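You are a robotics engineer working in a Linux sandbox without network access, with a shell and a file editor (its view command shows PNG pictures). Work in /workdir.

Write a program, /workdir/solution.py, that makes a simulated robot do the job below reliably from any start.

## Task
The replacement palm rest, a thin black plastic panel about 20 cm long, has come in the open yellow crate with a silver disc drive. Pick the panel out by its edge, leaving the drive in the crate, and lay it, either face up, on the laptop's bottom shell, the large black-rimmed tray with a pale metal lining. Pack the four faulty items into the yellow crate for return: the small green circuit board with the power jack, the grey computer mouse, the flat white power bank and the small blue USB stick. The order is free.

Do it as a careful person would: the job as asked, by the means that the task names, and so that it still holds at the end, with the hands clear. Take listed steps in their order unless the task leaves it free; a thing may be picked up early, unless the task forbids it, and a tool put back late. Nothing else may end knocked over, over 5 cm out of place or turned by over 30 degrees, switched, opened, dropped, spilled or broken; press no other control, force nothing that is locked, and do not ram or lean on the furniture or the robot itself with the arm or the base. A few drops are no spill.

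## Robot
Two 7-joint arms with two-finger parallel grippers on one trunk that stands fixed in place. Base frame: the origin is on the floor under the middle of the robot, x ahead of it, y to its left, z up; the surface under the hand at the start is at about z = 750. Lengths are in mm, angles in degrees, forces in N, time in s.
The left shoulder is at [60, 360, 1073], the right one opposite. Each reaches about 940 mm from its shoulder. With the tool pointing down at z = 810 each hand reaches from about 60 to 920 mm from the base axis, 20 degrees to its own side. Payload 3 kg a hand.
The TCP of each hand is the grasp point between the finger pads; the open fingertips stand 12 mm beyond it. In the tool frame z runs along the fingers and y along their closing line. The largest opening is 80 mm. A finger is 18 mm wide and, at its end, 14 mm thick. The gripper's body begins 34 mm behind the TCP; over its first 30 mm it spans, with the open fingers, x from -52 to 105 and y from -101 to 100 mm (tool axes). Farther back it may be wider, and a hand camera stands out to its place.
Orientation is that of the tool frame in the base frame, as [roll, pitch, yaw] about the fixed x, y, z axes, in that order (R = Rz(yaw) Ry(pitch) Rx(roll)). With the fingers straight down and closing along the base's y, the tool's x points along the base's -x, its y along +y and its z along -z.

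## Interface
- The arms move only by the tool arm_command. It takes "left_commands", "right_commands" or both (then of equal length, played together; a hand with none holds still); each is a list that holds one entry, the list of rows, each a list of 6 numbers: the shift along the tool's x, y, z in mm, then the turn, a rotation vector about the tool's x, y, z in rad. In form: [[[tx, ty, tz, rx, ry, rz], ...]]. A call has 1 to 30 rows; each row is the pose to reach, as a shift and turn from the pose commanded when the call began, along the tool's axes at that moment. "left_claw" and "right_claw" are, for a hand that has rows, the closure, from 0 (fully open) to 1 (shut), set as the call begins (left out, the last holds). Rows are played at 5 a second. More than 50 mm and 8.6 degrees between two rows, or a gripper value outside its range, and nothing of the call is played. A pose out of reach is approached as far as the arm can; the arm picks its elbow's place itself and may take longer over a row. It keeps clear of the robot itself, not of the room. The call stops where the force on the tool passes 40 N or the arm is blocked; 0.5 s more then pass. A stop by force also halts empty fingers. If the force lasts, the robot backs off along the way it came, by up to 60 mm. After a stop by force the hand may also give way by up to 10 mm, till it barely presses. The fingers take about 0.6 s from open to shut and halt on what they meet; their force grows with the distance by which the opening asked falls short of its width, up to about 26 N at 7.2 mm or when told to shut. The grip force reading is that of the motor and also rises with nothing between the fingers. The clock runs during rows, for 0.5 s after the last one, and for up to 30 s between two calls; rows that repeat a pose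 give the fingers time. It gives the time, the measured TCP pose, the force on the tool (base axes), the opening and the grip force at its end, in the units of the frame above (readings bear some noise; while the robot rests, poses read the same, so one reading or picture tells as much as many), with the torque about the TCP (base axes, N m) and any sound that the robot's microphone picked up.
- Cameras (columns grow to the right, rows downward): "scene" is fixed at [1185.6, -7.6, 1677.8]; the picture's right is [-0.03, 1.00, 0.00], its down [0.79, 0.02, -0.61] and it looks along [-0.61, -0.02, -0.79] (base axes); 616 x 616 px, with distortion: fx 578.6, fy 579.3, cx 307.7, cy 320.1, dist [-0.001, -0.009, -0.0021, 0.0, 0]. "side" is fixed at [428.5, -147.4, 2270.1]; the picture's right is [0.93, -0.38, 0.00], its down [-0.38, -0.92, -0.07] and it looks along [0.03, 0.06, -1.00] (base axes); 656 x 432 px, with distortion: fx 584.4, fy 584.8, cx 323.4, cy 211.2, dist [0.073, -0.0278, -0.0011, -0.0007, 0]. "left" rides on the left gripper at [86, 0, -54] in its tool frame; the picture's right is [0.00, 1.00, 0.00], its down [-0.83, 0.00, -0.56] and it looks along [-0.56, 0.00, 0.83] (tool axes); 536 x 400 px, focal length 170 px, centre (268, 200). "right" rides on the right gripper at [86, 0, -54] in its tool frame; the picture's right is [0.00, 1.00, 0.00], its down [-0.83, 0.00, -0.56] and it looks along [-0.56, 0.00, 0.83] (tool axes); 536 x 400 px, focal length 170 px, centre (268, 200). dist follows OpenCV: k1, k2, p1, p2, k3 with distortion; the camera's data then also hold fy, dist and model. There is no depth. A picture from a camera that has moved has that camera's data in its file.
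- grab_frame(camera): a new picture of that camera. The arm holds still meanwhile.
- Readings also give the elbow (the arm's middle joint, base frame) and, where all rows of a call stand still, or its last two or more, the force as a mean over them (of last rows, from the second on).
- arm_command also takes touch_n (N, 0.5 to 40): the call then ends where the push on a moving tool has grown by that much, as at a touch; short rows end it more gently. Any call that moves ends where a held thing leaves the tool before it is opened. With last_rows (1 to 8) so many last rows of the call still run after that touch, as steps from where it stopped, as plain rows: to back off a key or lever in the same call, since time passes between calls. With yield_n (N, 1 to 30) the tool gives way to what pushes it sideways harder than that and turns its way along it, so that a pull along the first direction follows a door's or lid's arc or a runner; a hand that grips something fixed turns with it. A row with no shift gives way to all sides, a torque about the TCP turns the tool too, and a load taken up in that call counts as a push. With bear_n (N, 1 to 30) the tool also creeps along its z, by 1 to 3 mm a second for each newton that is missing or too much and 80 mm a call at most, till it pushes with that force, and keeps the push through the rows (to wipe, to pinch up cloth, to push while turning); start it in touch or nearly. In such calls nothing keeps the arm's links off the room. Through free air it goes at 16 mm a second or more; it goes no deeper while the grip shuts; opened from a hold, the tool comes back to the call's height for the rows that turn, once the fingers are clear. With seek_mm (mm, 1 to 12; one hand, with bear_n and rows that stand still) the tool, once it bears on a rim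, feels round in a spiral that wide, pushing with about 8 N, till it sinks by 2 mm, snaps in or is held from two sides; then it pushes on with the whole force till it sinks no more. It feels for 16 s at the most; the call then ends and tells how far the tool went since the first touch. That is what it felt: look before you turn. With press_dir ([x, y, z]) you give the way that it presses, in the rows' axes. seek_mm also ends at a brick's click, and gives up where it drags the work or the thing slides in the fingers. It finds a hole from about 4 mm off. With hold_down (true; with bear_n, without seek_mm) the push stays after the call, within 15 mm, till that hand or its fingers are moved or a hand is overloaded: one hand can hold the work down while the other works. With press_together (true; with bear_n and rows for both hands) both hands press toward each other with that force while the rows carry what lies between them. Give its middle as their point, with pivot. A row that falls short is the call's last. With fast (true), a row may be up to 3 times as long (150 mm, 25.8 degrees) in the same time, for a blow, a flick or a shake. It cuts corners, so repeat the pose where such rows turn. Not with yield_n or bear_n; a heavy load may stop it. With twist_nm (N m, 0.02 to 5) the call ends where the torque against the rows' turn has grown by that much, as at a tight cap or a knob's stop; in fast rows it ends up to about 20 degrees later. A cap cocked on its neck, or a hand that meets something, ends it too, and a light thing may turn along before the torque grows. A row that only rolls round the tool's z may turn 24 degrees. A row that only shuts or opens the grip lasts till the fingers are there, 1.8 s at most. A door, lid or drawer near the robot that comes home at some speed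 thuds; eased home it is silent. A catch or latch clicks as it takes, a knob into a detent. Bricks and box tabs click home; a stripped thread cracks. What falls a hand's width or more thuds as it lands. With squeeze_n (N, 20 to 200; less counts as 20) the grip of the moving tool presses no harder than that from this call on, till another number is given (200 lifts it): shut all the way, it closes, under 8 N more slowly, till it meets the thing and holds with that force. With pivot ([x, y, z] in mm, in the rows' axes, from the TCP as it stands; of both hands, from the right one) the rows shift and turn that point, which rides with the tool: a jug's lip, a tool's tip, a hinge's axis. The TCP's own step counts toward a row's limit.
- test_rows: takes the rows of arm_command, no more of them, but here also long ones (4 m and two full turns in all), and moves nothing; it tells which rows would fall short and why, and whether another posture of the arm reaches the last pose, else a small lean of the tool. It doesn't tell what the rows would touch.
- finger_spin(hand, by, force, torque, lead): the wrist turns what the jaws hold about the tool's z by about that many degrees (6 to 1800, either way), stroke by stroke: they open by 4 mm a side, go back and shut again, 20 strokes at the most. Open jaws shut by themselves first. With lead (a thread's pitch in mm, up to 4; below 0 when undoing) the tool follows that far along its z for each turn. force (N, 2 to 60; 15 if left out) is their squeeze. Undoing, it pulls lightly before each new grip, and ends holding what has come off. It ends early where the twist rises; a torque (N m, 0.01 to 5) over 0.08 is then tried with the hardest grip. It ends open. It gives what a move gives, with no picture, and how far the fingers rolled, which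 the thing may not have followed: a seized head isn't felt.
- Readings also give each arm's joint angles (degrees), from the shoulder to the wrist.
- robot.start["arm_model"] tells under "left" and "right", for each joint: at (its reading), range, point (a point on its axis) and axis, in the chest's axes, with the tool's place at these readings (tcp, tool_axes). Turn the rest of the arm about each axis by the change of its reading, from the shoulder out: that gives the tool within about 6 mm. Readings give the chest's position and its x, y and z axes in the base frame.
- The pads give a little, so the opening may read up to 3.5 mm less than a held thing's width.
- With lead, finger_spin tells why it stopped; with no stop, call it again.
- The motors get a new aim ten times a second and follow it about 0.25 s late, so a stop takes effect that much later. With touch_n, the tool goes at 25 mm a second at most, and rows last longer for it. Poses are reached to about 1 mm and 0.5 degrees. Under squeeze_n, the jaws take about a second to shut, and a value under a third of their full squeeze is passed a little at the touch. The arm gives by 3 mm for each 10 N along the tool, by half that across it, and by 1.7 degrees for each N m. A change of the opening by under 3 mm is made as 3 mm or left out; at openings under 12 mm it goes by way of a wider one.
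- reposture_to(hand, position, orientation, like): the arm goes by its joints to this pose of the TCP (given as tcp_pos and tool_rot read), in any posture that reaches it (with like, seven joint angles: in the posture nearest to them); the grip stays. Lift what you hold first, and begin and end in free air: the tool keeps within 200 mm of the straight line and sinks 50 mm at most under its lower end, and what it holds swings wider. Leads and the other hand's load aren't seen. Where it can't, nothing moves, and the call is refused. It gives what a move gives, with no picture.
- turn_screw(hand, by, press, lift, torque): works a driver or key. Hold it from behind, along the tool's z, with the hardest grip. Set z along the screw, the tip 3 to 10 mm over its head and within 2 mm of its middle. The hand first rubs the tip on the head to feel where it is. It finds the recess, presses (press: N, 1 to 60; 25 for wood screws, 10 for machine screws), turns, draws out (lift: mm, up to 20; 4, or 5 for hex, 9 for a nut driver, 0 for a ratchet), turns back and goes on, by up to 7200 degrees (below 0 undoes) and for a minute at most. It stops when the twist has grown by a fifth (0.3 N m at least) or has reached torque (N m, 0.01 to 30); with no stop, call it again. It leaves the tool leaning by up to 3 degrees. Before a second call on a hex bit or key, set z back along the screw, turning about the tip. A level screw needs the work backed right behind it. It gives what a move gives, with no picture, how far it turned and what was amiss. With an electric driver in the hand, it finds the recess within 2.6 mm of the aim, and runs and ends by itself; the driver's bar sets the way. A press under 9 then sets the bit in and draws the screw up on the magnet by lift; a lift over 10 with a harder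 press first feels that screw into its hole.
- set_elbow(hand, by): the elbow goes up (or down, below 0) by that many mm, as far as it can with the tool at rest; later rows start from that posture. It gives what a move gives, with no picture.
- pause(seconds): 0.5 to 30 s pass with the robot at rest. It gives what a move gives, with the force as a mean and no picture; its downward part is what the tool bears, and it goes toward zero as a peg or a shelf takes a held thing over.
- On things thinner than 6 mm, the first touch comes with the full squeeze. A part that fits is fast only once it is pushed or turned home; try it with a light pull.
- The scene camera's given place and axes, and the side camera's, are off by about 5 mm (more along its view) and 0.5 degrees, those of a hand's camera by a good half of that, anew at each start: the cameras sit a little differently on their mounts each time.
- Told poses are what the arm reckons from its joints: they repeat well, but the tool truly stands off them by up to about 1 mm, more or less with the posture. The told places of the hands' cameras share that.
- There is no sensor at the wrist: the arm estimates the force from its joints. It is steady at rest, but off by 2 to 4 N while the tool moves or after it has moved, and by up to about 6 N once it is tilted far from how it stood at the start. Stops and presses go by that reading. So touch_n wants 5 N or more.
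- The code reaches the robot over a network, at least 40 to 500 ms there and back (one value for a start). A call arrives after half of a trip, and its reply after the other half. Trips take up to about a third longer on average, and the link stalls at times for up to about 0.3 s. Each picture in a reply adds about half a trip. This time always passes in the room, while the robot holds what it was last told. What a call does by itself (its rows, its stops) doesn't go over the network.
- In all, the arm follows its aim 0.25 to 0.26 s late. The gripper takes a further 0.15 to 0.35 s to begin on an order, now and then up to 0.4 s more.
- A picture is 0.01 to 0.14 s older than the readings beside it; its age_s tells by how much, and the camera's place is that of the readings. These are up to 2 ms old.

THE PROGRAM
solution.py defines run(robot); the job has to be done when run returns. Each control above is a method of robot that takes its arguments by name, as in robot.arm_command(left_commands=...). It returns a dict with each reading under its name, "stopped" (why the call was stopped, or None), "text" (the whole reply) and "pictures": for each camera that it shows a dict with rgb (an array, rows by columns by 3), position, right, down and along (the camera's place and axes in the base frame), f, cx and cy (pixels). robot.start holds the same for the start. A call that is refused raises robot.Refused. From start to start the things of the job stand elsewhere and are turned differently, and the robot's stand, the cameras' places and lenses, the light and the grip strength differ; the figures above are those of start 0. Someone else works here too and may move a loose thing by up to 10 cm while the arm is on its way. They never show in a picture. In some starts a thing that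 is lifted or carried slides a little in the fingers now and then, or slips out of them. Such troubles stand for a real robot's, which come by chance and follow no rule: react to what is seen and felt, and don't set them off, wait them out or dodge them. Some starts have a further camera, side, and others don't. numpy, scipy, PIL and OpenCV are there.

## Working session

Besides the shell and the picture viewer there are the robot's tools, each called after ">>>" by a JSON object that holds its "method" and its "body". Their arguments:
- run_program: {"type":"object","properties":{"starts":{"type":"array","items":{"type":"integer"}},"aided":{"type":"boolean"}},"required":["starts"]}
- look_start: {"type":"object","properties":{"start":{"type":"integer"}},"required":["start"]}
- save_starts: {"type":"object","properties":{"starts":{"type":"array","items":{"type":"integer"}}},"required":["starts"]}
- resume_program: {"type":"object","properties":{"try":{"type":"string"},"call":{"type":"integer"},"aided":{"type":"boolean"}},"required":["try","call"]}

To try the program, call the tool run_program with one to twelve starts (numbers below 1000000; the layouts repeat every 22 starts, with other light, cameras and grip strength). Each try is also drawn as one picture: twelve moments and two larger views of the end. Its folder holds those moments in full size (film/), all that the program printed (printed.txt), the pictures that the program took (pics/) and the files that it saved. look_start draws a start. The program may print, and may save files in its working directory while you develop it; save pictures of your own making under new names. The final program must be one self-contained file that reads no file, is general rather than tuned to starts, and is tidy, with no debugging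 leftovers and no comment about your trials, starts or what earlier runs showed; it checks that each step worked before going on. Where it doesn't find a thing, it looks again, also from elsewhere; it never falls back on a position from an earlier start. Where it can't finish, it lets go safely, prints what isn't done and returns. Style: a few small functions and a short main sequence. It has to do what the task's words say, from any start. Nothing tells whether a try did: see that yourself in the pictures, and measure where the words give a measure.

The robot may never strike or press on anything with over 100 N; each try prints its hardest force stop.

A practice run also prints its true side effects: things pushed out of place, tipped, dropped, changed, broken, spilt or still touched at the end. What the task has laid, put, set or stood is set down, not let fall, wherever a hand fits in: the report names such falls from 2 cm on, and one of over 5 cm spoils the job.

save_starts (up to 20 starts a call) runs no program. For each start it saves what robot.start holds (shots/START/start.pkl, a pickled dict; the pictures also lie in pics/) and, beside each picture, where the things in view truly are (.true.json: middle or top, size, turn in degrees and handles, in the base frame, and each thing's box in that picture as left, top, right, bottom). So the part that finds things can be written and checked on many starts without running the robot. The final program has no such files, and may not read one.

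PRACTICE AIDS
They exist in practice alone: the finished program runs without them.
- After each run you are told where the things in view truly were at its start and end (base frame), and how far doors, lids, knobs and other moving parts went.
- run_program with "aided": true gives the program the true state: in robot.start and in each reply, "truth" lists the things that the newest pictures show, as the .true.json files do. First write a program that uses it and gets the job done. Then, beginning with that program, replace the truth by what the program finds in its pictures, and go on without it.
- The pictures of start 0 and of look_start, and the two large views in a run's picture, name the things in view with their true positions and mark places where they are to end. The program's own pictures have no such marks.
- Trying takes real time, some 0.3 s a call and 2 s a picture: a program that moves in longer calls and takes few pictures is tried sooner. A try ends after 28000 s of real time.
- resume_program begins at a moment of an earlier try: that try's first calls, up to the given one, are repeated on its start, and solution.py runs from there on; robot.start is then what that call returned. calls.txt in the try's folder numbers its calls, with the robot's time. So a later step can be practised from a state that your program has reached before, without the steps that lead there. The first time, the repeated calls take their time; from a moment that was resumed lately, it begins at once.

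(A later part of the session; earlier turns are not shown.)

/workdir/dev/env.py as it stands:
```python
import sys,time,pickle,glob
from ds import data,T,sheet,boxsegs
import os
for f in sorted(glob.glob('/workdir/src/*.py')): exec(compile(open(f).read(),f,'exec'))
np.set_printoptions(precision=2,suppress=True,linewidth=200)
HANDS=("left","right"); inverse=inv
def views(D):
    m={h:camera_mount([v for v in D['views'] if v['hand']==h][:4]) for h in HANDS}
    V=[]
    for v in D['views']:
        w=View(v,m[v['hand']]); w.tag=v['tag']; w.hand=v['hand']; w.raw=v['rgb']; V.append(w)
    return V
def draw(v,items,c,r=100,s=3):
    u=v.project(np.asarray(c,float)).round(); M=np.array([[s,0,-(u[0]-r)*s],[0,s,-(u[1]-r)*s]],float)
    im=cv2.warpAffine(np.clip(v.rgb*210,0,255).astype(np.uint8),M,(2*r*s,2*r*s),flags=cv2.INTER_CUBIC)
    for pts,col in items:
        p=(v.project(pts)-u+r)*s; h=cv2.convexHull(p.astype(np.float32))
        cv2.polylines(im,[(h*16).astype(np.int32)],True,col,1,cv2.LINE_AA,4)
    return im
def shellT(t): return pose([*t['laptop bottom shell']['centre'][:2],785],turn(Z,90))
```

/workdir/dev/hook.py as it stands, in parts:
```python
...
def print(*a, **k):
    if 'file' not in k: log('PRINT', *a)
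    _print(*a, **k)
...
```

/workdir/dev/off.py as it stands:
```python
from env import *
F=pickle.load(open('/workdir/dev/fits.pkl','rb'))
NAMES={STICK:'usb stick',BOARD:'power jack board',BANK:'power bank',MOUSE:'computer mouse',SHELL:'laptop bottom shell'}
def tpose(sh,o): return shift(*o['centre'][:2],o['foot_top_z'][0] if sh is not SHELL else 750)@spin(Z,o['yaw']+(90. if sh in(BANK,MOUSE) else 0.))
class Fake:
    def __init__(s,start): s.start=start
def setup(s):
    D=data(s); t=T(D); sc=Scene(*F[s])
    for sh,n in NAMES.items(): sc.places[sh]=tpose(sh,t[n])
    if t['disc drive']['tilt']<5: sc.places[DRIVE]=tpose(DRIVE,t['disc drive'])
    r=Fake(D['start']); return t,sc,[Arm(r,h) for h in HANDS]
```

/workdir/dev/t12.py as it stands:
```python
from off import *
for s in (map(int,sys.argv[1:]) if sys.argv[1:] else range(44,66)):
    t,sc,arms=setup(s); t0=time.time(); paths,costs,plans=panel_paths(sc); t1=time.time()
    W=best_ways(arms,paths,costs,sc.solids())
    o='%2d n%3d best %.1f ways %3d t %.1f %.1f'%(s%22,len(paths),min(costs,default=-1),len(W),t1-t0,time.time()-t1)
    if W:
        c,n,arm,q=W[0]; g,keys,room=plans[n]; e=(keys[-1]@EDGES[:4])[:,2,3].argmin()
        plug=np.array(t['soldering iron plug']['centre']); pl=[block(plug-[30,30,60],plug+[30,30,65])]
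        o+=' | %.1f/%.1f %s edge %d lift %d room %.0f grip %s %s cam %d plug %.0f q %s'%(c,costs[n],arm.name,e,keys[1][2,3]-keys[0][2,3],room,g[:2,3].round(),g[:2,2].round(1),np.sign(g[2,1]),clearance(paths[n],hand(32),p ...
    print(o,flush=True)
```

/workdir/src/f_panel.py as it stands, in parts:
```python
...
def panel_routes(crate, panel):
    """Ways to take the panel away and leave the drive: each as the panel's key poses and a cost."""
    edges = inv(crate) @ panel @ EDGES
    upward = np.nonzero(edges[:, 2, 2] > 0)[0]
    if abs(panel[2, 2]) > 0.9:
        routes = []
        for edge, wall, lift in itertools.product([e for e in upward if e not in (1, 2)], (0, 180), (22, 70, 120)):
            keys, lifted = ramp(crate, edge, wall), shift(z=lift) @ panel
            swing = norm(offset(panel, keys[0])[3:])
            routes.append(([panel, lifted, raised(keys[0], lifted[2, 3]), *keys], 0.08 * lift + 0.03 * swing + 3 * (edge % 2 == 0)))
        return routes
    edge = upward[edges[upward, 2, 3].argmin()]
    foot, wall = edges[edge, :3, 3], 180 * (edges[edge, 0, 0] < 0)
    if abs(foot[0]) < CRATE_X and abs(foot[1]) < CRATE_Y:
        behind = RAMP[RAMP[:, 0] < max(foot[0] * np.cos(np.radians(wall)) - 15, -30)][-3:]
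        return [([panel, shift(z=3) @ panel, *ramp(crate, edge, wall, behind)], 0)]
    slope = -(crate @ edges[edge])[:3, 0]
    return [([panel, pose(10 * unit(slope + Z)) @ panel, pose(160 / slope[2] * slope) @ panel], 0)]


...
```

```bash
cd /workdir && dev/lg 018_start8 | sed -n '18,200p'
```

```text
 28.0 39 #18 find_shape ('USB stick', ([326., 100., 40.]), 0.41, ([320, 95, 754], -139, 0))
 28.0 40 #18 find_shape ('circuit board', ([387.5, 208.9, 31. ]), 0.85, ([387, 208, 757], 31, 0))
 28.0 41 #18 find_shape ('mouse', ([ 455.8, -331. , 2. ]), 0.6, ([457, -330, 769], -86, 0))
 37.4 48 #19 arm r 6 [ 344. -111.1 1074.6] [180. -10. 170.] w 79.9 F [-0.2, 1.2, 0.3] q [ 23 -27 14 143 14 71 39] 
 39.0 51 #21 arm r 1 [ 344.3 -110.5 1081.6] [180. -10. 170.] w 79.9 F [-0.3, 2, -0.1] q [ 23 -27 14 142 14 72 39] 
 41.6 53 #22 arm r 9 [ 398.5 -118.5 1081.4] [ 180. -24. -130.] w 79.9 F [0.8, 0.3, 2.7] q [ 27 -9 11 124 -4 88 -12] 
 44.5 56 #24 arm r 8 [ 406.6 -223.1 1077.5] [-180. 0. -85.] w 79.9 F [1.1, 1.8, 0.8] q [ 29 -32 -7 149 -4 63 -70] 
 46.5 59 #26 arm r 3 [ 405.7 -223.9 1151.3] [-180. 0. -85.] w 79.9 F [2.7, 0.5, 1.3] q [ 29 -34 -6 140 -4 74 -70] 
 50.2 62 #27 arm r 14 [ 330.8 -559.8 1148.4] [ 180. 0. -180.] w 79.9 F [0.6, 1.8, -0.2] q [-13 -43 -19 144 -13 78 -24] 
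 55.8 66 #28 arm l 20 [ 344.6 -128.2 1073.2] [ 180. -10. -170.] w 79.9 F [1.7, -1.7, -0.1] q [ 16 7 43 111 5 67 66] 
 58.0 70 #30 arm l 1 [ 344.3 -129.2 1080.6] [ 180. -10. -170.] w 79.9 F [1.4, -0.2, -0.7] q [ 16 7 43 110 5 68 67] 
 60.7 71 #31 arm l 9 [ 399.1 -119.9 1081.5] [-180. -24. 130.] w 79.9 F [-0.5, -0.4, -1] q [ 20 29 44 83 -14 100 15] 
 63.6 74 #33 arm l 8 [ 406.3 -15.8 1078.4] [-180. -0. 85.] w 79.9 F [1, -1.8, -0.5] q [ 1 -9 45 125 7 62 -53] 
 63.6 76 #34 find_crate (([ 399.1, -120.6, 750. , 0. , 0. , 43.1]), (21.9), ([400, -120, 812], 43, 0))
 63.6 78 #34 find_panel (([358.6, -49.6, 881.5, 0. , 0. , -0.2]), (64.8), ([360, -50, 881], -180, 0))
 63.6 78 #34 find_shape ('drive', ([355.5, -57.6, 6.8]), 0.95, ([356, -58, 890], -173, 0))
 73.7 91 #35 arm l 2 [ 406.9 -14.9 1119.5] [-180. -0. 86.] w 79.9 F [2.1, 0.3, -1] q [ -2 -12 46 120 9 68 -54] 
 77.9 95 #36 arm l 17 [ 380.8 79.9 1120.4] [-90. 0. 170.] w 79.9 F [0.7, -2.4, 0.8] q [ -4 -19 16 154 94 94 -46] 
 80.8 96 #37 arm l 6 [ 381. 79.9 1120.5] [-90. 0. 170.] w 31.7 F [0.7, -2.3, 0.4] q [ -4 -19 16 154 94 94 -46] 
 83.0 99 #38 arm l 7 [381. 79.3 908.9] [-90. 0. 170.] w 31.7 F [1.1, -1.4, 1.1] q [ -4 19 16 149 90 85 -77] 
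 86.5 103 #39 arm l 9 [373.9 41.2 879.3] [-90. -0. 170.] w 31.7 F [1.2, -0.5, 0.8] q [ -2 25 20 146 94 81 -80] 
 89.1 108 #40 arm l 6 [373.8 41. 879.4] [-90. -0. 170.] w 8.9 F [1.1, -0.4, 1.2] q [ -2 25 20 146 94 81 -80] 
 94.6 119 #41 truth moved palm rest [360, -50, 881] -> [430, -93, 901] 133.0 2
 94.6 119 #41 truth moved disc drive [356, -58, 890] -> [422, -95, 909] 140.0 2
 94.6 119 #41 arm l 23 [506. -41.4 903. ] [-92. -0. 123.] w 8.9 F [0.1, -2.1, -2.1] q [ 9 56 19 82 52 104 -46] 
 100.0 130 #42 truth moved palm rest [430, -93, 901] -> [408, -113, 851] 133.0 54
 100.0 130 #42 truth moved parts bin [400, -120, 812] -> [396, -123, 812] 43.0 0
 100.0 130 #42 truth moved disc drive [422, -95, 909] -> [380, -142, 812] 133.0 54
 100.0 130 #42 arm l 23 [457.9 -86.3 923.5] [-143. -8. 127.] w 8.9 F [1.9, -0.7, -0.6] q [ 29 28 11 103 31 69 -27] 
 105.3 143 #43 truth moved palm rest [408, -113, 851] -> [436, -86, 999] 133.0 80
 105.3 143 #43 truth moved disc drive [380, -142, 812] -> [399, -124, 760] 132.0 0
 105.3 143 #43 arm l 23 [ 458.1 -84.6 1088.6] [-170. -10. 132.] w 8.9 F [1, -1.6, -1.7] q [39 14 7 96 8 80 -4] 
 105.3 143 #43 best_ways (48, 8, ((5.6), 1.8, 'left', False))
 107.0 146 #44 truth moved palm rest [436, -86, 999] -> [436, -86, 1080] 133.0 81
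 107.0 146 #44 arm l 3 [ 457.4 -85.1 1170.3] [-170. -10. 132.] w 8.9 F [0.7, -0.8, -2.5] q [39 13 7 85 8 92 -2] 
 109.8 151 #45 truth moved palm rest [436, -86, 1080] -> [733, -31, 1126] 179.0 30
 109.8 151 #45 arm l 10 [ 748.1 46.9 1170.4] [-120. -5. 170.] w 8.9 F [0.4, -2.2, -0.8] q [10 38 2 62 60 86 -3] 
 112.2 154 #46 truth moved palm rest [733, -31, 1126] -> [734, -30, 862] 179.0 30
 112.2 154 #46 arm l 8 [748.7 48.6 906.7] [-120. -5. 170.] w 8.9 F [1.2, -2.1, -0.6] q [ 11 53 2 72 63 73 -25] 
 115.0 159 #47 truth moved palm rest [734, -30, 862] -> [734, -34, 829] 179.0 28
 115.0 159 #47 arm l 6 [748.3 46.2 869.8] [-118. -4. 170.] w 8.9 F [1.1, -2.1, 1.2] q [ 10 57 4 71 64 71 -29] row 6 (left hand) TOUCH
 117.8 164 #48 truth moved palm rest [734, -34, 829] -> [734, -26, 812] 180.0 18
 117.8 164 #48 arm l 6 [747.2 46.4 869.1] [-120. -5. 170.] w 79.9 F [0.4, -1.4, -0.6] q [ 10 56 3 71 64 71 -27] 
 122.2 171 #49 truth moved palm rest [734, -26, 812] -> [733, -33, 786] 179.0 2
 122.2 171 #49 arm l 18 [748.6 78.3 829.2] [-145. -0. 179.] w 79.9 F [2.6, -2.5, 0] q [ 21 50 -6 82 53 51 -20] 
 124.3 173 #50 arm l 5 [ 748.6 77.6 1000. ] [-145. -0. 179.] w 79.9 F [0.2, -1, -0.8] q [ 24 36 -10 82 47 62 -8] 
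 125.7 175 #51 arm l 3 [ 748.5 77.8 1074.5] [-145. 0. 179.] w 79.9 F [0.9, -1.1, -1.3] q [ 23 32 -11 78 43 68 -3] 
 129.2 179 #52 arm l 13 [ 344.6 -129.7 1074.9] [ 180. -10. -170.] w 79.9 F [1.7, -0.8, -0.8] q [ 55 5 2 111 10 68 63] 
 130.7 181 #54 arm l 1 [ 344.8 -129.7 1081.4] [-180. -10. -170.] w 79.9 F [0.7, -0.6, -1.1] q [ 55 5 2 110 10 69 63] 
 133.4 184 #55 arm l 9 [ 399.6 -121.1 1081.3] [-180. -24. 130.] w 79.9 F [1.3, -1.4, -0.2] q [54 23 0 82 2 98 4] 
 136.3 187 #57 arm l 8 [ 408.7 -16.9 1078.5] [180. -0. 85.] w 79.9 F [0.4, -2.2, -0.3] q [ 48 -6 0 125 0 61 -48] 
 136.3 188 #58 find_crate (([ 396. , -123.6, 750. , 0. , 0. , 42.2]), (45.3), ([396, -123, 812], 43, 0))
 136.3 188 #58 find_shape ('drive', ([ 400.9, -123.1, 42.2]), 0.65, ([399, -124, 760], 132, 0))
 141.9 191 #59 arm l 14 [458.8 436. 990.5] [ 180. -20. -180.] w 79.9 F [0.7, -0.4, 0.7] q [ 15 -7 -24 136 -6 70 -5] 
 141.9 192 #60 find_shape ('power bank', ([468., 436., -1.]), 0.96, ([468, 434, 758], -91, 1))
 141.9 193 #60 best_ways (90, 15, ((17.2), 16.3, 'left', False))
 145.1 194 #61 arm l 1 [ 458.1 436.7 1019.2] [ 180. -20. -180.] w 79.9 F [1.7, -0.4, 0.8] q [ 15 -10 -24 134 -7 75 -5] 
 146.3 196 #62 arm l 2 [ 444.4 436.3 1020.1] [-180. -30. 179.] w 79.9 F [1.5, -1.3, 0.9] q [ 15 -6 -24 130 -6 85 -6] 
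 148.2 197 #63 arm l 5 [443.4 436.7 847.1] [180. -30. 179.] w 79.9 F [0.7, -1.3, 0.6] q [ 13 14 -22 137 0 59 -11] 
 148.2 197 #64 find_shape ('power bank', ([469., 435., -1.]), 0.79, ([468, 434, 758], -91, 1))
 150.0 198 #65 arm l 2 [445.2 435.1 799.2] [-180. -30. 179.] w 79.9 F [0.3, -0.8, 0.7] q [ 15 22 -23 136 4 54 -14] 
 152.1 200 #66 arm l 4 [444.7 435. 767.1] [-180. -30. 179.] w 79.9 F [1.1, -1.1, 1.5] q [ 14 27 -21 135 7 50 -14] 
 154.5 202 #67 arm l 6 [444.5 435.2 766.9] [-180. -30. 179.] w 67.7 F [1.7, 0.1, 5] q [ 14 27 -21 135 7 49 -14] 
 157.5 208 #68 truth moved power bank [468, 435, 758] -> [469, 436, 1011] -91.0 1
 157.5 208 #68 arm l 11 [ 445.6 435.6 1020.3] [-180. -30. 179.] w 67.7 F [1.3, -1.6, -2.9] q [ 16 -5 -24 129 -6 85 -6] 
 157.5 208 #68 best_ways (20, 20, ((11.4), 9.9, 'left', False))
 163.0 215 #69 truth moved power bank [469, 436, 1011] -> [397, -125, 1025] 131.0 33
 163.0 215 #69 arm l 20 [ 415.5 -109.2 1019.6] [180. 4. 42.] w 67.7 F [1.9, -0.4, -2.2] q [ 50 10 2 114 4 56 -88] 
 163.0 217 #70 fit_crate [-1.3 -0.6 0. 0. 0. 0.4] 38.9 [ 395.4 -125. 42.6] ([396, -123, 812], 43, 0)
 164.9 219 #71 truth moved power bank [398, -125, 1025] -> [396, -125, 955] 132.0 34
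 164.9 219 #71 arm l 3 [ 413.8 -109.2 949.9] [180. 4. 43.] w 67.7 F [1.4, -1.7, -0.7] q [ 50 15 2 118 5 47 -88] 
 172.4 231 #72 truth moved power bank [396, -125, 955] -> [397, -126, 791] 132.0 14
 172.4 231 #72 arm l 24 [ 414.9 -109.5 794.2] [180. -16. 42.] w 67.7 F [0.5, -1.3, -1.1] q [ 68 34 -13 116 -15 34 -68] 
 174.8 233 #73 truth moved power bank [397, -126, 791] -> [397, -125, 782] 133.0 7
 174.8 233 #73 arm l 6 [ 414.7 -109.6 794.2] [180. -16. 42.] w 79.5 F [0.4, -1.5, 0.2] q [ 68 34 -13 116 -15 34 -68] 
 178.6 236 #74 arm l 15 [ 414.9 -109.2 1019.5] [-180. 4. 42.] w 79.5 F [0.2, -1.3, -1.3] q [ 48 10 4 114 4 56 -88] 
 180.6 237 #75 arm l 6 [ 414.8 -109.1 1019.7] [-180. 4. 42.] w 79.5 F [0.2, -1.4, -0.9] q [ 48 10 4 114 4 56 -88] 
 185.5 242 #76 arm l 20 [316.5 100.1 990.2] [-180. -20. -180.] w 79.5 F [1.6, -2.1, 1.3] q [ 43 -17 -3 148 13 65 33] 
 185.5 243 #77 find_shape ('USB stick', ([325.2, 99.4, 41. ]), 0.77, ([320, 95, 754], -139, 0))
 185.5 244 #77 best_ways (260, 43, ((10.7), 8.2, 'right', False))
 189.0 247 #78 arm l 5 [ 316.5 99.4 1149.8] [-180. -20. 180.] w 79.5 F [1.4, -1.1, 0.2] q [ 43 -25 -4 131 11 89 38] 
 193.3 250 #79 arm l 14 [ 331.8 559.2 1152.3] [ 180. -0. -180.] w 79.5 F [0.5, -1.1, -0.5] q [ 21 -57 -40 141 -33 89 -2] 
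 198.2 255 #80 arm r 20 [ 336.5 110.6 1020.7] [-180. -15. -139.] w 79.9 F [0.1, 0.9, 0.5] q [ 23 13 37 110 -3 74 21] 
 199.9 256 #81 arm r 5 [337.3 111. 845.5] [ 180. -15. -139.] w 79.9 F [0.4, 0.2, 1.2] q [ 28 30 31 116 -13 53 26] 
 199.9 257 #82 find_shape ('USB stick', ([325.2, 99.4, 42. ]), 0.81, ([320, 95, 754], -139, 0))
 202.1 259 #83 truth moved usb stick [320, 95, 754] -> [406, 125, 754] -140.0 0
 202.1 259 #83 arm r 2 [338.8 110.9 790.8] [-180. -15. -138.] w 47.9 F [-0.7, -0.2, 0.6] q [ 29 37 29 115 -19 48 28] 
 203.9 260 #84 arm r 4 [338.1 111.1 766.2] [-180. -15. -138.] w 47.9 F [-0.1, -0.1, 0.5] q [ 31 40 28 114 -20 46 29] 
 206.3 262 #85 arm r 6 [338.1 111. 766.3] [-180. -15. -138.] w 0.0 F [-0.1, -0.2, 0.4] q [ 31 40 28 114 -20 46 29] 
 206.3 262 #85 PRINT Setback: the fingers missed the USB stick
 209.1 263 #86 arm r 6 [338. 111. 766.3] [-180. -15. -138.] w 79.5 F [0.1, -0.1, 0.5] q [ 31 40 28 114 -20 46 29] 
 211.5 267 #87 arm r 8 [ 339. 110.4 1021. ] [-180. -15. -138.] w 79.5 F [1, 0.1, -0.7] q [ 23 13 38 110 -4 74 20] 
 213.2 268 #88 arm r 4 [ 338.7 110.6 1149.6] [-180. -15. -138.] w 79.5 F [1.4, -0.7, 0.5] q [23 9 38 96 -1 91 19] 
 218.7 272 #89 arm r 20 [ 330.7 -559.1 1149.6] [180. -0. 180.] w 79.5 F [2.1, -0.9, 0] q [-11 -44 -19 144 -14 79 -23] 
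 222.3 275 #90 arm l 14 [313.2 99.1 991. ] [180. -20. 180.] w 79.5 F [1.6, 0, 0.4] q [ 52 -17 -12 148 10 65 36] 
 222.3 277 #91 find_shape ('USB stick', ([411.2, 129.4, 42. ]), 0.8, ([406, 125, 754], -140, 0))
 222.3 278 #91 best_ways (260, 44, ((13.2), 8.7, 'left', False))
 225.0 280 #92 arm l 1 [ 313.5 99.6 1020.3] [-180. -20. 180.] w 79.5 F [0.7, -2.2, -0.3] q [ 52 -20 -11 146 10 69 36] 
 229.9 284 #93 arm l 20 [ 401.8 120.1 1019.9] [180. -30. 42.] w 79.5 F [-1, -1, 0.1] q [ 60 -19 -14 148 -42 57 -66] 
 231.7 285 #94 arm l 5 [400.9 121.3 847. ] [180. -30. 42.] w 79.5 F [0.7, -0.4, 1.4] q [ 55 7 -14 150 -58 34 -45] 
 231.7 286 #95 find_shape ('USB stick', ([410.6, 130.2, 40. ]), 0.82, ([406, 125, 754], -140, 0))
 233.9 288 #96 arm l 2 [400.5 121.9 791.3] [-180. -30. 40.] w 47.5 F [1.1, 0.1, 0.3] q [ 59 18 -19 147 -66 26 -37] 
 235.7 290 #97 arm l 3 [400.7 120.9 776.9] [180. -30. 40.] w 47.5 F [-0.1, 0, -0.9] q [ 59 21 -20 146 -69 24 -33] row 3 (left hand) TOUCH
 235.7 290 #97 PRINT Setback: the fingers came down on something beside the USB stick
 238.9 293 #98 arm l 6 [399.9 122.1 776.6] [180. -30. 40.] w 79.5 F [0.5, -0.3, -0.4] q [ 59 20 -20 146 -69 24 -33] 
 241.1 297 #99 arm l 7 [ 399.7 120.8 1019.6] [-180. -30. 40.] w 79.5 F [0.8, -0.2, -1.3] q [ 61 -20 -16 149 -43 57 -67] 
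 246.1 301 #100 arm l 21 [376.7 208.8 991. ] [-180. -20. 180.] w 79.5 F [0, -2.1, 0.1] q [ 44 -18 -21 147 2 68 23] 
 246.1 302 #101 find_shape ('circuit board', ([387.5, 208.9, 31. ]), 0.93, ([387, 208, 757], 31, 0))
 246.1 303 #101 best_ways (380, 30, ((10.4), 7, 'right', False))
 250.0 307 #102 arm l 5 [ 376.9 209. 1149.7] [-180. -20. 180.] w 79.5 F [1.2, -0.7, -0.4] q [ 43 -27 -18 131 1 93 28] 
 253.1 311 #103 arm l 11 [ 330.1 560.1 1150.2] [-180. -0. 180.] w 79.5 F [0.5, -1.7, -0.2] q [ 23 -59 -41 141 -34 90 -1] 
 259.3 316 #104 arm r 23 [ 386.6 207.6 1020.4] [ 180. -0. -149.] w 79.5 F [-0.1, 2.1, 0.2] q [ 28 25 37 97 -17 63 39] 
 261.4 318 #105 arm r 6 [387.2 208.2 843.8] [-180. 0. -149.] w 79.5 F [0.8, 1.5, -0.1] q [ 33 40 30 102 -28 46 46] 
 261.4 319 #106 find_shape ('circuit board', ([387. , 209.7, 31. ]), 0.92, ([387, 208, 757], 31, 0))
 263.2 320 #107 arm r 2 [387.9 209.1 795.4] [-180. -0. -149.] w 69.6 F [-1.3, 3.1, 0.6] q [ 35 46 28 100 -30 42 47] 
 265.2 322 #108 arm r 4 [386.9 210.4 764.3] [ 180. 0. -149.] w 69.6 F [1.9, 1.6, 0.3] q [ 36 49 26 99 -31 39 48] 
 267.6 324 #109 arm r 6 [386.8 210.3 764.1] [ 180. 0. -149.] w 38.6 F [1.9, 1.5, 0.5] q [ 36 49 26 99 -31 39 48] 
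 271.6 329 #110 truth moved power jack board [386, 210, 757] -> [387, 211, 1012] 31.0 0
 271.6 329 #110 arm r 12 [ 386.8 211. 1018.8] [-180. -0. -149.] w 38.6 F [2.9, 1.5, -1.7] q [ 29 26 37 96 -18 64 40] 
 271.6 330 #110 best_ways (20, 15, ((8.0), 6.9, 'right', False))
 275.2 335 #111 truth moved power jack board [387, 211, 1012] -> [415, -185, 1013] 43.0 16
 275.2 335 #111 arm r 12 [ 417.1 -183.5 1019.9] [ 180. -16. -138.] w 38.6 F [0, 0.7, -0.3] q [ 3 -14 24 139 2 70 -18] 
 275.2 337 #112 fit_crate [-1.6 -0.7 0. 0. 0. 1.6] 35.6 [ 395.2 -125.3 43.8] ([395, -124, 812], 43, 0)
 277.1 338 #113 truth moved power jack board [415, -185, 1013] -> [416, -183, 942] 43.0 16
 277.1 338 #113 arm r 3 [ 417.3 -181.8 948.8] [ 180. -16. -138.] w 38.6 F [1, 0.5, -0.5] q [ 3 -7 25 143 -1 58 -14] 
 284.0 347 #114 truth moved power jack board [416, -183, 942] -> [416, -184, 800] 42.0 16
 284.0 347 #114 arm r 20 [ 417.6 -182.6 806.8] [ 180. -16. -138.] w 38.6 F [2, 1.6, 0.1] q [ 2 16 24 145 -17 38 -1] row 20 (right hand) TOUCH
 286.2 351 #115 truth moved power jack board [416, -184, 800] -> [414, -186, 774] 45.0 0
 286.2 351 #115 arm r 6 [ 417.7 -182.7 806.9] [ 180. -16. -138.] w 50.8 F [2, 1.4, -0.3] q [ 2 16 24 145 -17 38 -1] 
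 289.6 353 #116 arm r 13 [ 415.8 -182.8 1019.7] [-179. -16. -138.] w 50.8 F [0.8, -0.5, -0.3] q [ 2 -15 25 139 1 69 -17] 
 292.0 354 #117 arm r 6 [ 415.8 -182.8 1020. ] [-179. -16. -138.] w 79.9 F [1.1, -0.3, 0.1] q [ 2 -15 25 139 1 70 -17] 
 294.2 359 #118 arm r 7 [ 445. -330.3 988.9] [180. -20. 180.] w 79.9 F [2.1, 0.5, 1.6] q [-11 -10 14 140 4 70 1] 
 294.2 360 #119 find_shape ('mouse', ([ 455.7, -329. , 4. ]), 0.74, ([457, -330, 769], -86, 0))
 294.2 361 #119 best_ways (90, 0, [])
 294.2 361 #119 PRINT Setback: no arm can get there
 296.5 362 #120 arm r 1 [ 445.2 -330.3 1019.9] [180. -20. 180.] w 79.9 F [2.4, -0.6, 0] q [-10 -13 14 138 4 75 1] 
 297.6 363 #121 arm r 1 [ 445.1 -329.4 991.3] [180. -20. 180.] w 79.9 F [-0.4, -1, 1.7] q [-10 -10 14 140 4 70 1] 
 297.6 363 #122 find_shape ('mouse', ([ 455.7, -329. , 4. ]), 0.72, ([457, -330, 769], -86, 0))
 297.6 364 #122 best_ways (90, 0, [])
 297.6 364 #122 PRINT Setback: no arm can get there
 299.9 366 #123 arm r 1 [ 445.4 -329.6 1019.1] [180. -20. 180.] w 79.9 F [1.5, -2, 0] q [-10 -12 14 138 4 75 1] 
 301.5 369 #124 arm r 4 [ 445. -329.4 1150.3] [180. -20. 180.] w 79.9 F [0.9, 0.2, 0.1] q [-12 -18 14 123 5 95 0] 
 303.9 373 #125 arm r 8 [ 329.7 -559.5 1151.2] [-180. 0. -180.] w 79.9 F [2.3, 0.7, 0.1] q [-22 -42 -11 144 -8 77 -29] 
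```

View /workdir/runs/018_start8/film.png

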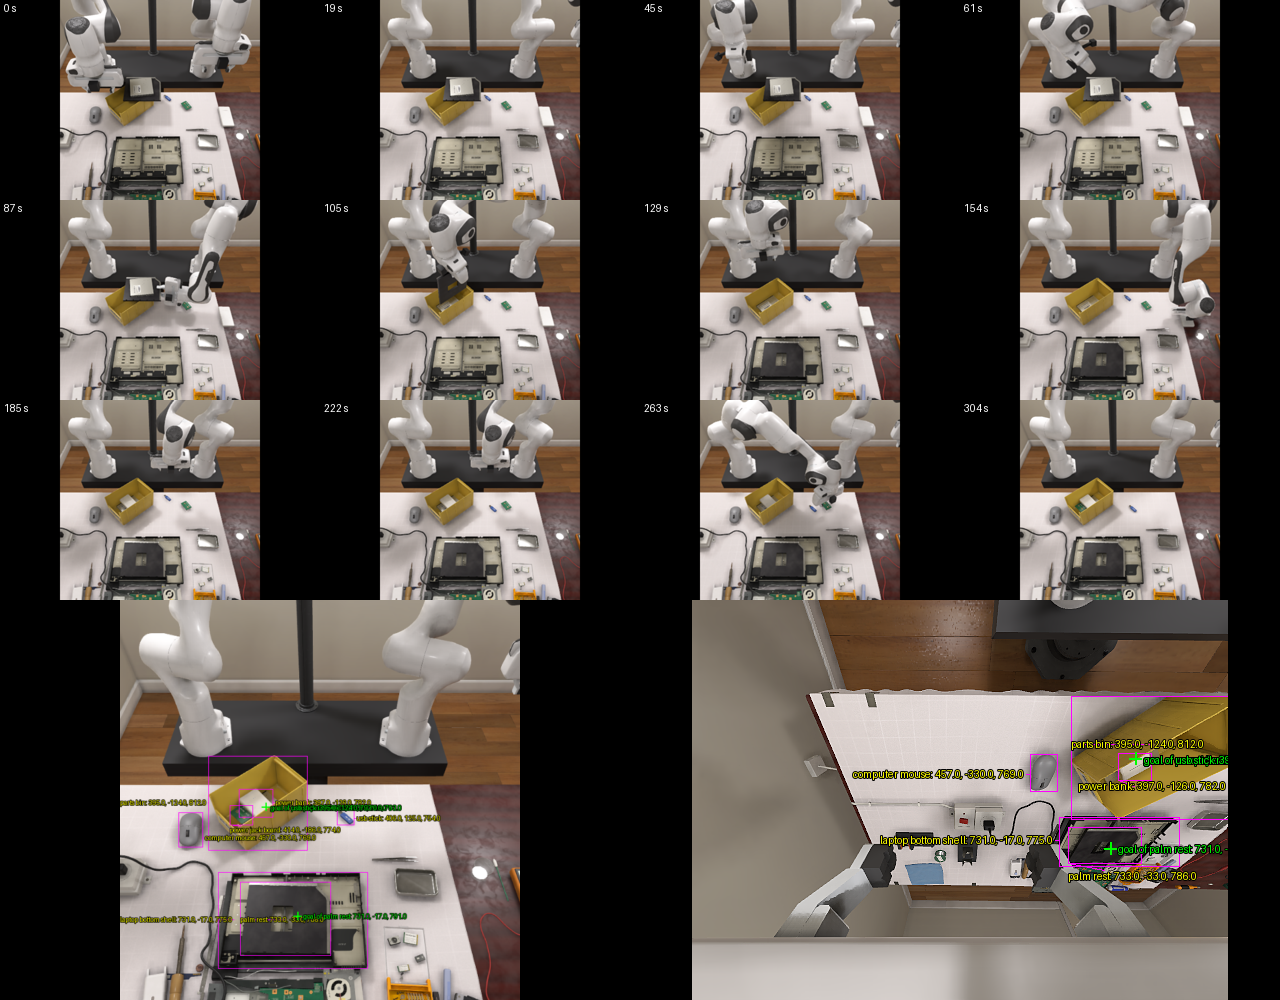

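```bash
cd /workdir && dev/lg 018_start11 | sed -n '34,200p' | cut -c1-150 | grep -v 'arm [lr] .* 11[45][0-9]\.\?[0-9]*\] ' | head -64
```

```text
 77.4 107 #37 arm r 13 [ 322.6 -261.5 1133.5] [158. -13. -91.] w 80.0 F [-1.8, -1.6, -0.4] q [ 28 -33 -4 139 -4 100 -61] 
 80.8 111 #38 arm r 13 [ 317.5 34.9 1121.5] [145. 8. -5.] w 80.0 F [-1.8, -1.8, 0.4] q [ 50 8 11 99 -9 108 -116] 
 83.6 114 #39 arm r 6 [ 316.6 34.9 1121.6] [145. 8. -5.] w 32.2 F [-2.1, -1.4, 1.2] q [ 50 8 11 100 -9 108 -116] 
 85.6 116 #40 arm r 5 [316.5 35.1 961. ] [145. 8. -5.] w 32.2 F [-1.5, 0.6, 0.2] q [ 49 16 12 113 -10 87 -112] 
 89.0 119 #41 arm r 9 [310.7 13.1 906.1] [145. 8. -5.] w 32.2 F [-1.3, 0.4, 0.4] q [ 51 18 9 120 -11 79 -112] 
 91.4 124 #42 arm r 6 [310.3 12.6 906.4] [144. 8. -5.] w 8.8 F [-1.6, -2.3, 2.4] q [ 51 18 9 120 -11 79 -112] 
 94.9 130 #43 truth moved palm rest [311, -37, 841] -> [324, -26, 855] -179.0 78
 94.9 130 #43 truth moved disc drive [317, -80, 808] -> [317, -80, 805] -179.0 44
 94.9 130 #43 arm r 13 [324.1 -6.7 935.2] [168. 10. -1.] w 8.8 F [-1.5, 0.5, 1.2] q [ 45 2 8 136 0 58 -127] 
 98.4 139 #44 truth moved palm rest [324, -26, 855] -> [324, -26, 1000] -179.0 80
 98.4 139 #44 truth moved disc drive [317, -80, 805] -> [316, -69, 760] -180.0 0
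 98.4 139 #44 arm r 13 [ 324.9 -9.8 1081.2] [170. 10. -1.] w 8.8 F [-0.9, -1.5, -1.2] q [ 44 -11 8 127 3 78 -130] 
 98.4 139 #44 best_ways (48, 7, ((9.9), 4.4, 'right', False))
 100.0 141 #45 truth moved palm rest [324, -26, 1000] -> [325, -26, 1089] -179.0 80
 100.0 141 #45 arm r 3 [ 325.6 -9.5 1170. ] [170. 10. -1.] w 8.8 F [-1.4, -0.6, -1.9] q [ 44 -13 8 116 3 91 -130] 
 103.9 151 #46 truth moved palm rest [325, -26, 1089] -> [701, 75, 1130] -90.0 30
 103.9 151 #46 arm r 15 [ 628.6 74.3 1169. ] [120. 5. 81.] w 8.8 F [-0.4, -0.4, -1.7] q [ 39 14 7 100 -72 52 -178] 
 106.5 155 #47 truth moved palm rest [701, 75, 1130] -> [704, 76, 863] -90.0 30
 106.5 155 #47 arm r 8 [631.2 75.2 902.2] [120. 5. 81.] w 8.8 F [-0.4, 0.8, -2.7] q [ 44 36 0 102 -92 46 -146] 
 109.0 160 #48 truth moved palm rest [704, 76, 863] -> [704, 78, 838] -90.0 28
 109.0 160 #48 arm r 6 [629.6 75.9 874. ] [118. 4. 81.] w 8.8 F [0.2, 1, 0.8] q [ 45 39 -1 101 -96 47 -141] row 5 (right hand) TOUCH
 111.8 166 #49 truth moved palm rest [704, 78, 838] -> [694, 76, 819] -91.0 20
 111.8 166 #49 arm r 6 [629.8 75.3 872.9] [119. 5. 81.] w 80.0 F [0, 0, -0.5] q [ 45 39 0 101 -94 46 -143] 
 116.3 176 #50 truth moved palm rest [694, 76, 819] -> [651, 75, 802] -88.0 10
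 116.3 176 #50 arm r 18 [590.5 74.2 830. ] [145. -0. 90.] w 80.0 F [-0.2, 0.4, -1.1] q [ 32 38 8 106 -76 26 -165] 
 118.2 178 #51 truth moved palm rest [651, 75, 802] -> [646, 83, 789] -85.0 2
 118.2 178 #51 arm r 5 [ 590.9 75.8 1000.4] [145. 0. 90.] w 80.0 F [0.4, 0.9, -1.1] q [ 25 20 18 110 -55 35 -188] 
 119.9 179 #52 arm r 4 [ 591.2 76.4 1120.1] [145. 0. 90.] w 80.0 F [1, 0.3, -1.1] q [ 22 12 23 105 -41 44 -202] 
 126.5 184 #53 rep r 0 [ 271.2 -66.5 1119.6] [180. -10. 170.] w 80.0 F [-0.5, -0.3, 0.8] q [ 0 -44 40 140 33 86 34] like [ -2. -44. 45. 145. 36. 81. 3
 127.7 185 #54 arm r 2 [ 271.2 -67.1 1074.5] [-180. -10. 170.] w 80.0 F [0.9, -0.5, 0.6] q [ 0 -42 43 145 34 80 33] 
 129.4 187 #56 arm r 1 [ 271.6 -66.7 1081.3] [-180. -10. 170.] w 80.0 F [1.1, -0.1, 0.5] q [ 0 -42 42 144 34 80 33] 
 132.1 188 #57 arm r 9 [ 326.1 -75.3 1081.8] [-180. -24. -130.] w 80.0 F [-1.4, -0.3, -0.6] q [ 2 -18 42 128 8 89 -12] 
 135.2 190 #59 arm r 8 [ 333.8 -179.9 1077.8] [180. -0. -85.] w 80.0 F [-1.6, -1.2, -0.1] q [ 14 -42 17 154 13 68 -73] 
 135.2 192 #60 find_crate (([326.6, -74.1, 750. , 0. , 0. , -89.6]), (37.6), ([326, -75, 812], -89, 0))
 135.2 192 #60 find_shape ('drive', ([317.6, -68.2, -90.6]), 0.72, ([316, -69, 760], -180, 0))
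 144.4 199 #63 arm l 9 [384.2 300.7 989.8] [ 180. -20. -180.] w 80.0 F [-1.3, 1.4, -1.3] q [-14 -21 23 150 10 71 0] 
 144.4 200 #64 find_shape ('power bank', ([395.1, 302.2, 3. ]), 0.85, ([395, 302, 758], -87, 0))
 144.4 201 #64 best_ways (90, 34, ((19.4), 13.3, 'left', False))
 147.0 204 #65 arm l 1 [ 384. 301.3 1019.5] [ 180. -20. -180.] w 80.0 F [-0.9, 1.1, -1.5] q [-16 -25 23 147 11 76 -1] 
 150.4 208 #66 arm l 13 [ 406.1 302.1 1020.4] [-164. -4. 90.] w 80.0 F [0, 0.2, 0.9] q [ -1 -22 11 146 3 71 -82] 
 153.8 211 #67 arm l 13 [ 427.7 303.5 1019.9] [-180. 12. 3.] w 80.0 F [-1.1, -0.5, -0.4] q [ 11 -20 -3 146 1 66 -170] 
 155.7 213 #68 arm l 5 [426.9 303.9 846.4] [180. 12. 3.] w 80.0 F [-1.6, -0.7, -0.2] q [ 12 3 -4 153 5 36 -173] 
 155.7 214 #69 find_shape ('power bank', ([391., 303., 3.]), 0.79, ([395, 302, 758], -87, 0))
 157.6 216 #70 truth moved power bank [395, 302, 758] -> [371, 358, 758] -95.0 0
 157.6 216 #70 arm l 2 [423.8 305.1 796.8] [-180. 12. 3.] w 80.0 F [-0.5, 0.2, 0.1] q [ 11 12 -3 153 6 27 -174] 
 159.6 218 #71 truth moved power bank [371, 358, 758] -> [360, 385, 758] -95.0 0
 159.6 218 #71 arm l 4 [422.9 304.8 779.7] [-180. 12. 3.] w 80.0 F [-1.1, 1.2, -0.4] q [ 11 15 -2 153 6 24 -174] row 4 (left hand) TOUCH
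 159.6 218 #71 PRINT Setback: the fingers came down on something beside the power bank
 161.8 220 #72 arm l 7 [ 422.8 306.4 1019. ] [-180. 12. 3.] w 80.0 F [0.2, -0.1, -1.7] q [ 11 -21 -3 147 1 66 -170] 
 165.2 223 #73 arm l 13 [ 404. 303.6 1004.8] [-164. -4. 90.] w 80.0 F [-1.8, 0.3, -0.2] q [ -1 -21 10 148 2 69 -82] 
 168.8 228 #74 arm l 13 [384.8 302. 990.8] [-180. -20. 180.] w 80.0 F [-0.3, 0.2, -0.6] q [-13 -22 22 150 10 70 0] 
 168.8 229 #75 find_shape ('power bank', ([359.9, 384.1, 176. ]), 0.81, ([360, 385, 758], -95, 0))
 168.8 229 #75 best_ways (90, 11, ((23.9), 16.3, 'left', False))
 171.3 231 #76 arm l 1 [ 384.4 302.5 1020.1] [-180. -20. 180.] w 80.0 F [0.6, 0.9, -0.5] q [-13 -24 21 148 10 76 0] 
 172.7 233 #77 arm l 3 [ 335.9 385.2 1019.6] [-180. -30. 176.] w 80.0 F [-1.3, 0.3, -0.5] q [-17 -26 14 150 1 85 -11] 
 174.6 235 #78 arm l 5 [336.4 387.4 847.6] [180. -30. 176.] w 80.0 F [-1.3, -0.3, 0.3] q [-18 -1 15 158 -5 53 -4] 
 174.6 236 #79 find_shape ('power bank', ([361.1, 386.1, 177. ]), 0.74, ([360, 385, 758], -95, 0))
 176.4 238 #80 arm l 2 [337.7 387.1 797.9] [180. -30. 178.] w 80.0 F [-1.1, -0.1, 0.2] q [-19 9 14 157 -8 44 0] 
 178.5 239 #81 arm l 4 [337.4 387. 767.8] [180. -30. 177.] w 80.0 F [-0.3, 0, -0.8] q [-20 16 14 156 -13 40 3] 
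 180.9 241 #82 arm l 6 [337.2 387.1 767.8] [-180. -30. 177.] w 68.0 F [-0.1, 0.3, -0.8] q [-20 16 14 156 -13 40 3] 
 183.9 244 #83 truth moved power bank [360, 385, 758] -> [360, 385, 1010] -95.0 1
 183.9 244 #83 arm l 11 [ 337.5 387. 1020.3] [180. -30. 177.] w 68.0 F [-0.4, 1, -3.9] q [-20 -26 16 149 2 85 -11] 
 183.9 245 #83 best_ways (20, 10, ((17.6), 10.2, 'left', False))
 188.1 251 #84 truth moved power bank [360, 385, 1010] -> [325, -74, 1025] 179.0 33
```

```bash
cd /workdir && dev/lg 018_start1/ 2>/dev/null | head -1; sed -i 's#runs/$1\*/log.txt#runs/$1/log.txt#' dev/lg; dev/lg 018_start1 | sed -n '34,75p' | cut -c1-150
```

```text
 80.3 116 #35 arm l 17 [ 330.9 561. 1148.7] [ 180. -0. -180.] w 80.0 F [1.6, 1.1, -1] q [-36 -41 0 144 0 76 -36] 
 84.3 122 #36 arm r 15 [ 407.6 -65.8 1118.5] [ 136. 3. -162.] w 80.0 F [-1.8, 0, 1] q [ 28 -22 -2 142 50 61 -18] 
 87.0 124 #37 arm r 6 [ 408. -65.8 1118.3] [ 136. 3. -163.] w 31.9 F [-1.8, -0.8, 0.3] q [ 28 -22 -2 142 50 61 -18] 
 88.9 127 #38 arm r 5 [410.3 -66.6 952.9] [ 135. 3. -162.] w 31.9 F [-0.7, 0, 0.6] q [ 31 -4 -2 148 68 48 -43] 
 92.6 132 #39 arm r 10 [403.8 -40.2 900.1] [ 136. 3. -163.] w 31.9 F [-0.5, -1.3, 0.5] q [ 33 4 1 145 77 42 -50] 
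 95.2 136 #40 truth moved palm rest [361, 10, 836] -> [360, 12, 838] -170.0 46
 95.2 136 #40 arm r 6 [403.7 -39.2 899.8] [ 136. 3. -163.] w 9.0 F [-1, -0.5, -0.1] q [ 34 4 1 145 77 42 -50] 
 100.2 148 #41 truth moved palm rest [360, 12, 838] -> [360, -157, 998] -170.0 45
 100.2 148 #41 arm r 20 [ 402.8 -209. 1059.3] [ 135. 4. -163.] w 9.0 F [-1.2, 0.6, -1.2] q [ 19 -27 -14 152 42 67 -33] 
 100.2 148 #41 best_ways (48, 4, ((6.1), 2, 'right', False))
 102.2 151 #42 truth moved palm rest [360, -157, 998] -> [360, -158, 1109] -170.0 45
 102.2 151 #42 arm r 4 [ 403.1 -209.8 1170.6] [ 135. 3. -163.] w 9.0 F [-0.1, 0.8, -0.8] q [ 18 -33 -13 142 38 80 -21] 
 107.0 163 #43 truth moved palm rest [360, -158, 1109] -> [745, 37, 1130] -90.0 150
 107.0 163 #43 arm r 18 [ 676.6 81.1 1171.5] [-120. -5. -99.] w 9.0 F [-3.5, -1.8, -0.3] q [ 31 21 14 90 -74 52 -1] 
 109.5 169 #44 truth moved palm rest [745, 37, 1130] -> [747, 33, 860] -90.0 150
 109.5 169 #44 arm r 8 [678.7 77.7 901.7] [-120. -5. -99.] w 9.0 F [-3.6, -1.1, -2.1] q [ 35 41 8 93 -95 47 28] 
 112.4 174 #45 truth moved palm rest [747, 33, 860] -> [748, 36, 818] -90.0 153
 112.4 174 #45 arm r 6 [677.7 80.7 855.8] [-118. -5. -99.] w 9.0 F [0, 0.6, 1.5] q [ 37 47 6 91 -98 48 34] 
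 112.4 174 #45 PRINT Setback: the panel met nothing where the shell should be
 115.2 176 #46 truth moved palm rest [748, 36, 818] -> [745, 35, 801] -90.0 164
 115.2 176 #46 arm r 6 [677.7 80.6 855.2] [-119. -5. -99.] w 80.0 F [-3.1, -0.3, 0.5] q [ 37 47 7 91 -98 48 33] 
 117.3 180 #47 truth moved palm rest [745, 35, 801] -> [757, 24, 782] -83.0 178
 117.3 180 #47 arm r 5 [ 677.9 80.2 1020.2] [-119. -5. -99.] w 80.0 F [-2.3, -0.9, -0.4] q [ 34 30 10 95 -86 48 17] 
 118.7 181 #48 arm r 2 [ 678.4 80.8 1074.2] [-119. -5. -99.] w 80.0 F [-0.9, -1.4, -0.5] q [ 33 26 11 94 -81 49 10] 
 123.1 184 #49 arm r 17 [ 343.8 -91.8 1074.5] [180. -10. 170.] w 80.0 F [-1.8, -1.6, 0.9] q [ 29 -24 10 142 12 69 43] 
 125.1 186 #51 arm r 1 [ 344.2 -91.9 1081.1] [180. -10. 170.] w 80.0 F [-1.3, -1.2, 1.2] q [ 29 -25 10 141 12 70 43] 
 127.9 187 #52 arm r 9 [ 399.4 -101.2 1081.3] [-180. -24. -130.] w 80.0 F [-2, -0.9, -0.2] q [ 32 -6 7 122 -4 88 -10] 
 131.4 190 #54 arm r 8 [ 407.7 -205. 1078. ] [-180. 0. -85.] w 80.0 F [-1.4, -0.6, -0.2] q [ 33 -30 -8 147 -5 63 -67] 
 133.9 193 #56 arm r 3 [ 408.2 -205.2 1149.9] [-180. 0. -85.] w 80.0 F [-1.2, -1.6, -0.2] q [ 33 -33 -8 138 -4 74 -67] 
 137.7 197 #57 arm r 14 [ 329.7 -560.3 1150.7] [180. -0. 180.] w 80.0 F [-0.9, -0.5, 0.5] q [-10 -44 -21 144 -15 79 -22] 
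 142.8 203 #58 arm l 20 [ 343.6 -111.5 1075. ] [-180. -10. -170.] w 80.0 F [1.2, 1.6, 0.2] q [-45 -32 89 112 40 79 40] 
 144.9 206 #60 arm l 1 [ 344.4 -111.5 1080.9] [-180. -10. -170.] w 80.0 F [0.7, 1.5, -2.5] q [-45 -32 88 111 40 80 41] 
 147.7 208 #61 arm l 9 [ 399.5 -101.8 1081.3] [-180. -24. 130.] w 80.0 F [1.7, 1, 1.3] q [-79 -35 116 86 26 102 -15] 
 151.0 211 #63 arm l 8 [ 407.5 1.6 1078.6] [-180. -0. 85.] w 80.0 F [1.1, -0.5, -1.9] q [-60 24 113 126 -25 66 -30] 
 151.0 214 #64 find_crate (([ 399.1, -101.2, 750. , 0. , 0. , -70.6]), (33.8), ([400, -102, 812], -71, 0))
 151.0 216 #64 find_panel (([ 177.9, -23. , 831. , -8.7, 53.7, -151.8]), (6.8), ([757, 24, 782], -83, 178))
 156.9 221 #65 arm l 3 [ 407.6 2.2 1150.3] [-180. -0. 85.] w 80.0 F [3.1, 0.6, -0.8] q [-62 27 118 118 -24 77 -30] 
 161.3 226 #66 arm l 17 [ 329.9 560.8 1149.1] [-180. 0. -180.] w 80.0 F [2.1, 0.2, 0.1] q [-139 75 134 140 -46 104 12] 
 165.1 231 #67 arm r 13 [ 345.2 -115.3 1073.5] [-180. -10. -165.] w 80.0 F [-0.5, -0.3, 0.8] q [ 16 -27 21 142 13 73 14] 
 167.1 234 #69 arm r 1 [ 345.5 -115.6 1081.6] [-180. -10. -165.] w 80.0 F [0.7, 0.1, 1] q [ 16 -27 21 141 13 74 14] 
 169.9 237 #70 arm r 9 [ 399.8 -99.9 1081.2] [ 180. -24. -105.] w 80.0 F [-1.3, -0.6, 2] q [ 20 -9 22 125 -10 84 -31] 
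 173.4 240 #72 arm r 8 [ 451.1 -192.2 1078.6] [-180. 0. -60.] w 80.0 F [-1.1, -0.8, 0] q [ 22 -22 1 140 0 61 -97] 
```

```bash
cd /workdir && sed -i 's/\[e for e in upward if e not in (1, 2)\]/upward/' src/f_panel.py && cd dev && python - <<'E'
from off import *
t,sc,arms=setup(44); print(arms[0].chain.low, arms[0].chain.high)
E
(timeout 550 python t12.py 44 46 47 48 49 50 51 > /tmp/a.txt &  timeout 550 python t12.py 52 53 57 58 61 62 64 65 > /tmp/b.txt; wait); cat /tmp/a.txt /tmp/b.txt
```

```text
[-164.  -99. -164.    6. -164.  -33. -209.] [164.  99. 164. 174. 164. 179. 119.]
 0 n912 best 6.3 ways  14 t 2.4 0.4 | 17.1/12.4 right edge 1 lift 22 room 10 grip [ 60. -90.] [-0.5  0.9] cam 1 plug 12 q None
 2 n1258 best 2.6 ways 117 t 2.7 2.4 | 18.6/10.2 left edge 3 lift 22 room 14 grip [30. 90.] [-0.5 -0.9] cam -1 plug 50 q None
 3 n1919 best 4.3 ways  25 t 3.2 8.3 | 24.3/18.9 right edge 0 lift 22 room 5 grip [-78.  60.] [ 1. -0.] cam -1 plug 50 q None
 4 n1174 best 8.5 ways  16 t 2.7 13.4 | 40.9/21.0 left edge 0 lift 22 room 4 grip [-78.  60.] [1.  0.2] cam 1 plug 50 q None
 5 n1838 best 8.1 ways  27 t 2.9 2.6 | 22.6/14.1 left edge 2 lift 22 room 9 grip [78. 75.] [-1.  0.] cam -1 plug 50 q None
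 6 n1077 best 5.4 ways  11 t 2.5 0.2 | 11.0/6.8 right edge 1 lift 22 room 11 grip [ 30. -90.] [-0.2  1. ] cam 1 plug 50 q None
 7 n1836 best 8.2 ways  67 t 2.6 2.9 | 19.9/13.1 right edge 2 lift 22 room 8 grip [78. 75.] [-1.  0.] cam 1 plug 50 q None
 8 n1963 best 5.5 ways  42 t 3.2 2.1 | 19.3/8.4 left edge 3 lift 22 room 12 grip [15. 90.] [-0.3 -0.9] cam -1 plug 50 q None
 9 n1693 best 8.2 ways   7 t 3.0 8.6 | 26.5/18.3 left edge 2 lift 22 room 7 grip [78. 45.] [-0.9 -0.5] cam -1 plug 50 q None
13 n1493 best 5.9 ways   9 t 2.6 0.2 | 12.7/8.8 right edge 1 lift 22 room 11 grip [ 30. -90.] [-0.3  0.9] cam 1 plug 43 q None
14 n746 best 2.8 ways  27 t 2.1 2.1 | 19.2/10.3 left edge 3 lift 22 room 15 grip [30. 90.] [-0.5 -0.9] cam -1 plug 50 q None
17 n1196 best 11.7 ways   7 t 2.6 5.3 | 32.2/20.9 right edge 1 lift 22 room 5 grip [ 78. -90.] [-1.  0.] cam 1 plug 50 q None
18 n602 best 13.3 ways   8 t 2.1 4.8 | 39.2/20.9 right edge 1 lift 22 room 4 grip [-75. -90.] [-0.3  0.9] cam 1 plug 50 q None
20 n1616 best 8.2 ways   5 t 2.8 9.9 | 25.3/18.2 left edge 2 lift 22 room 7 grip [78. 75.] [-0.9 -0.3] cam -1 plug 50 q None
21 n1667 best 1.8 ways  33 t 3.0 0.3 | 8.3/2.6 right edge 3 lift 22 room 13 grip [ 0. 81.] [ 0.2 -1. ] cam -1 plug 50 q None
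```

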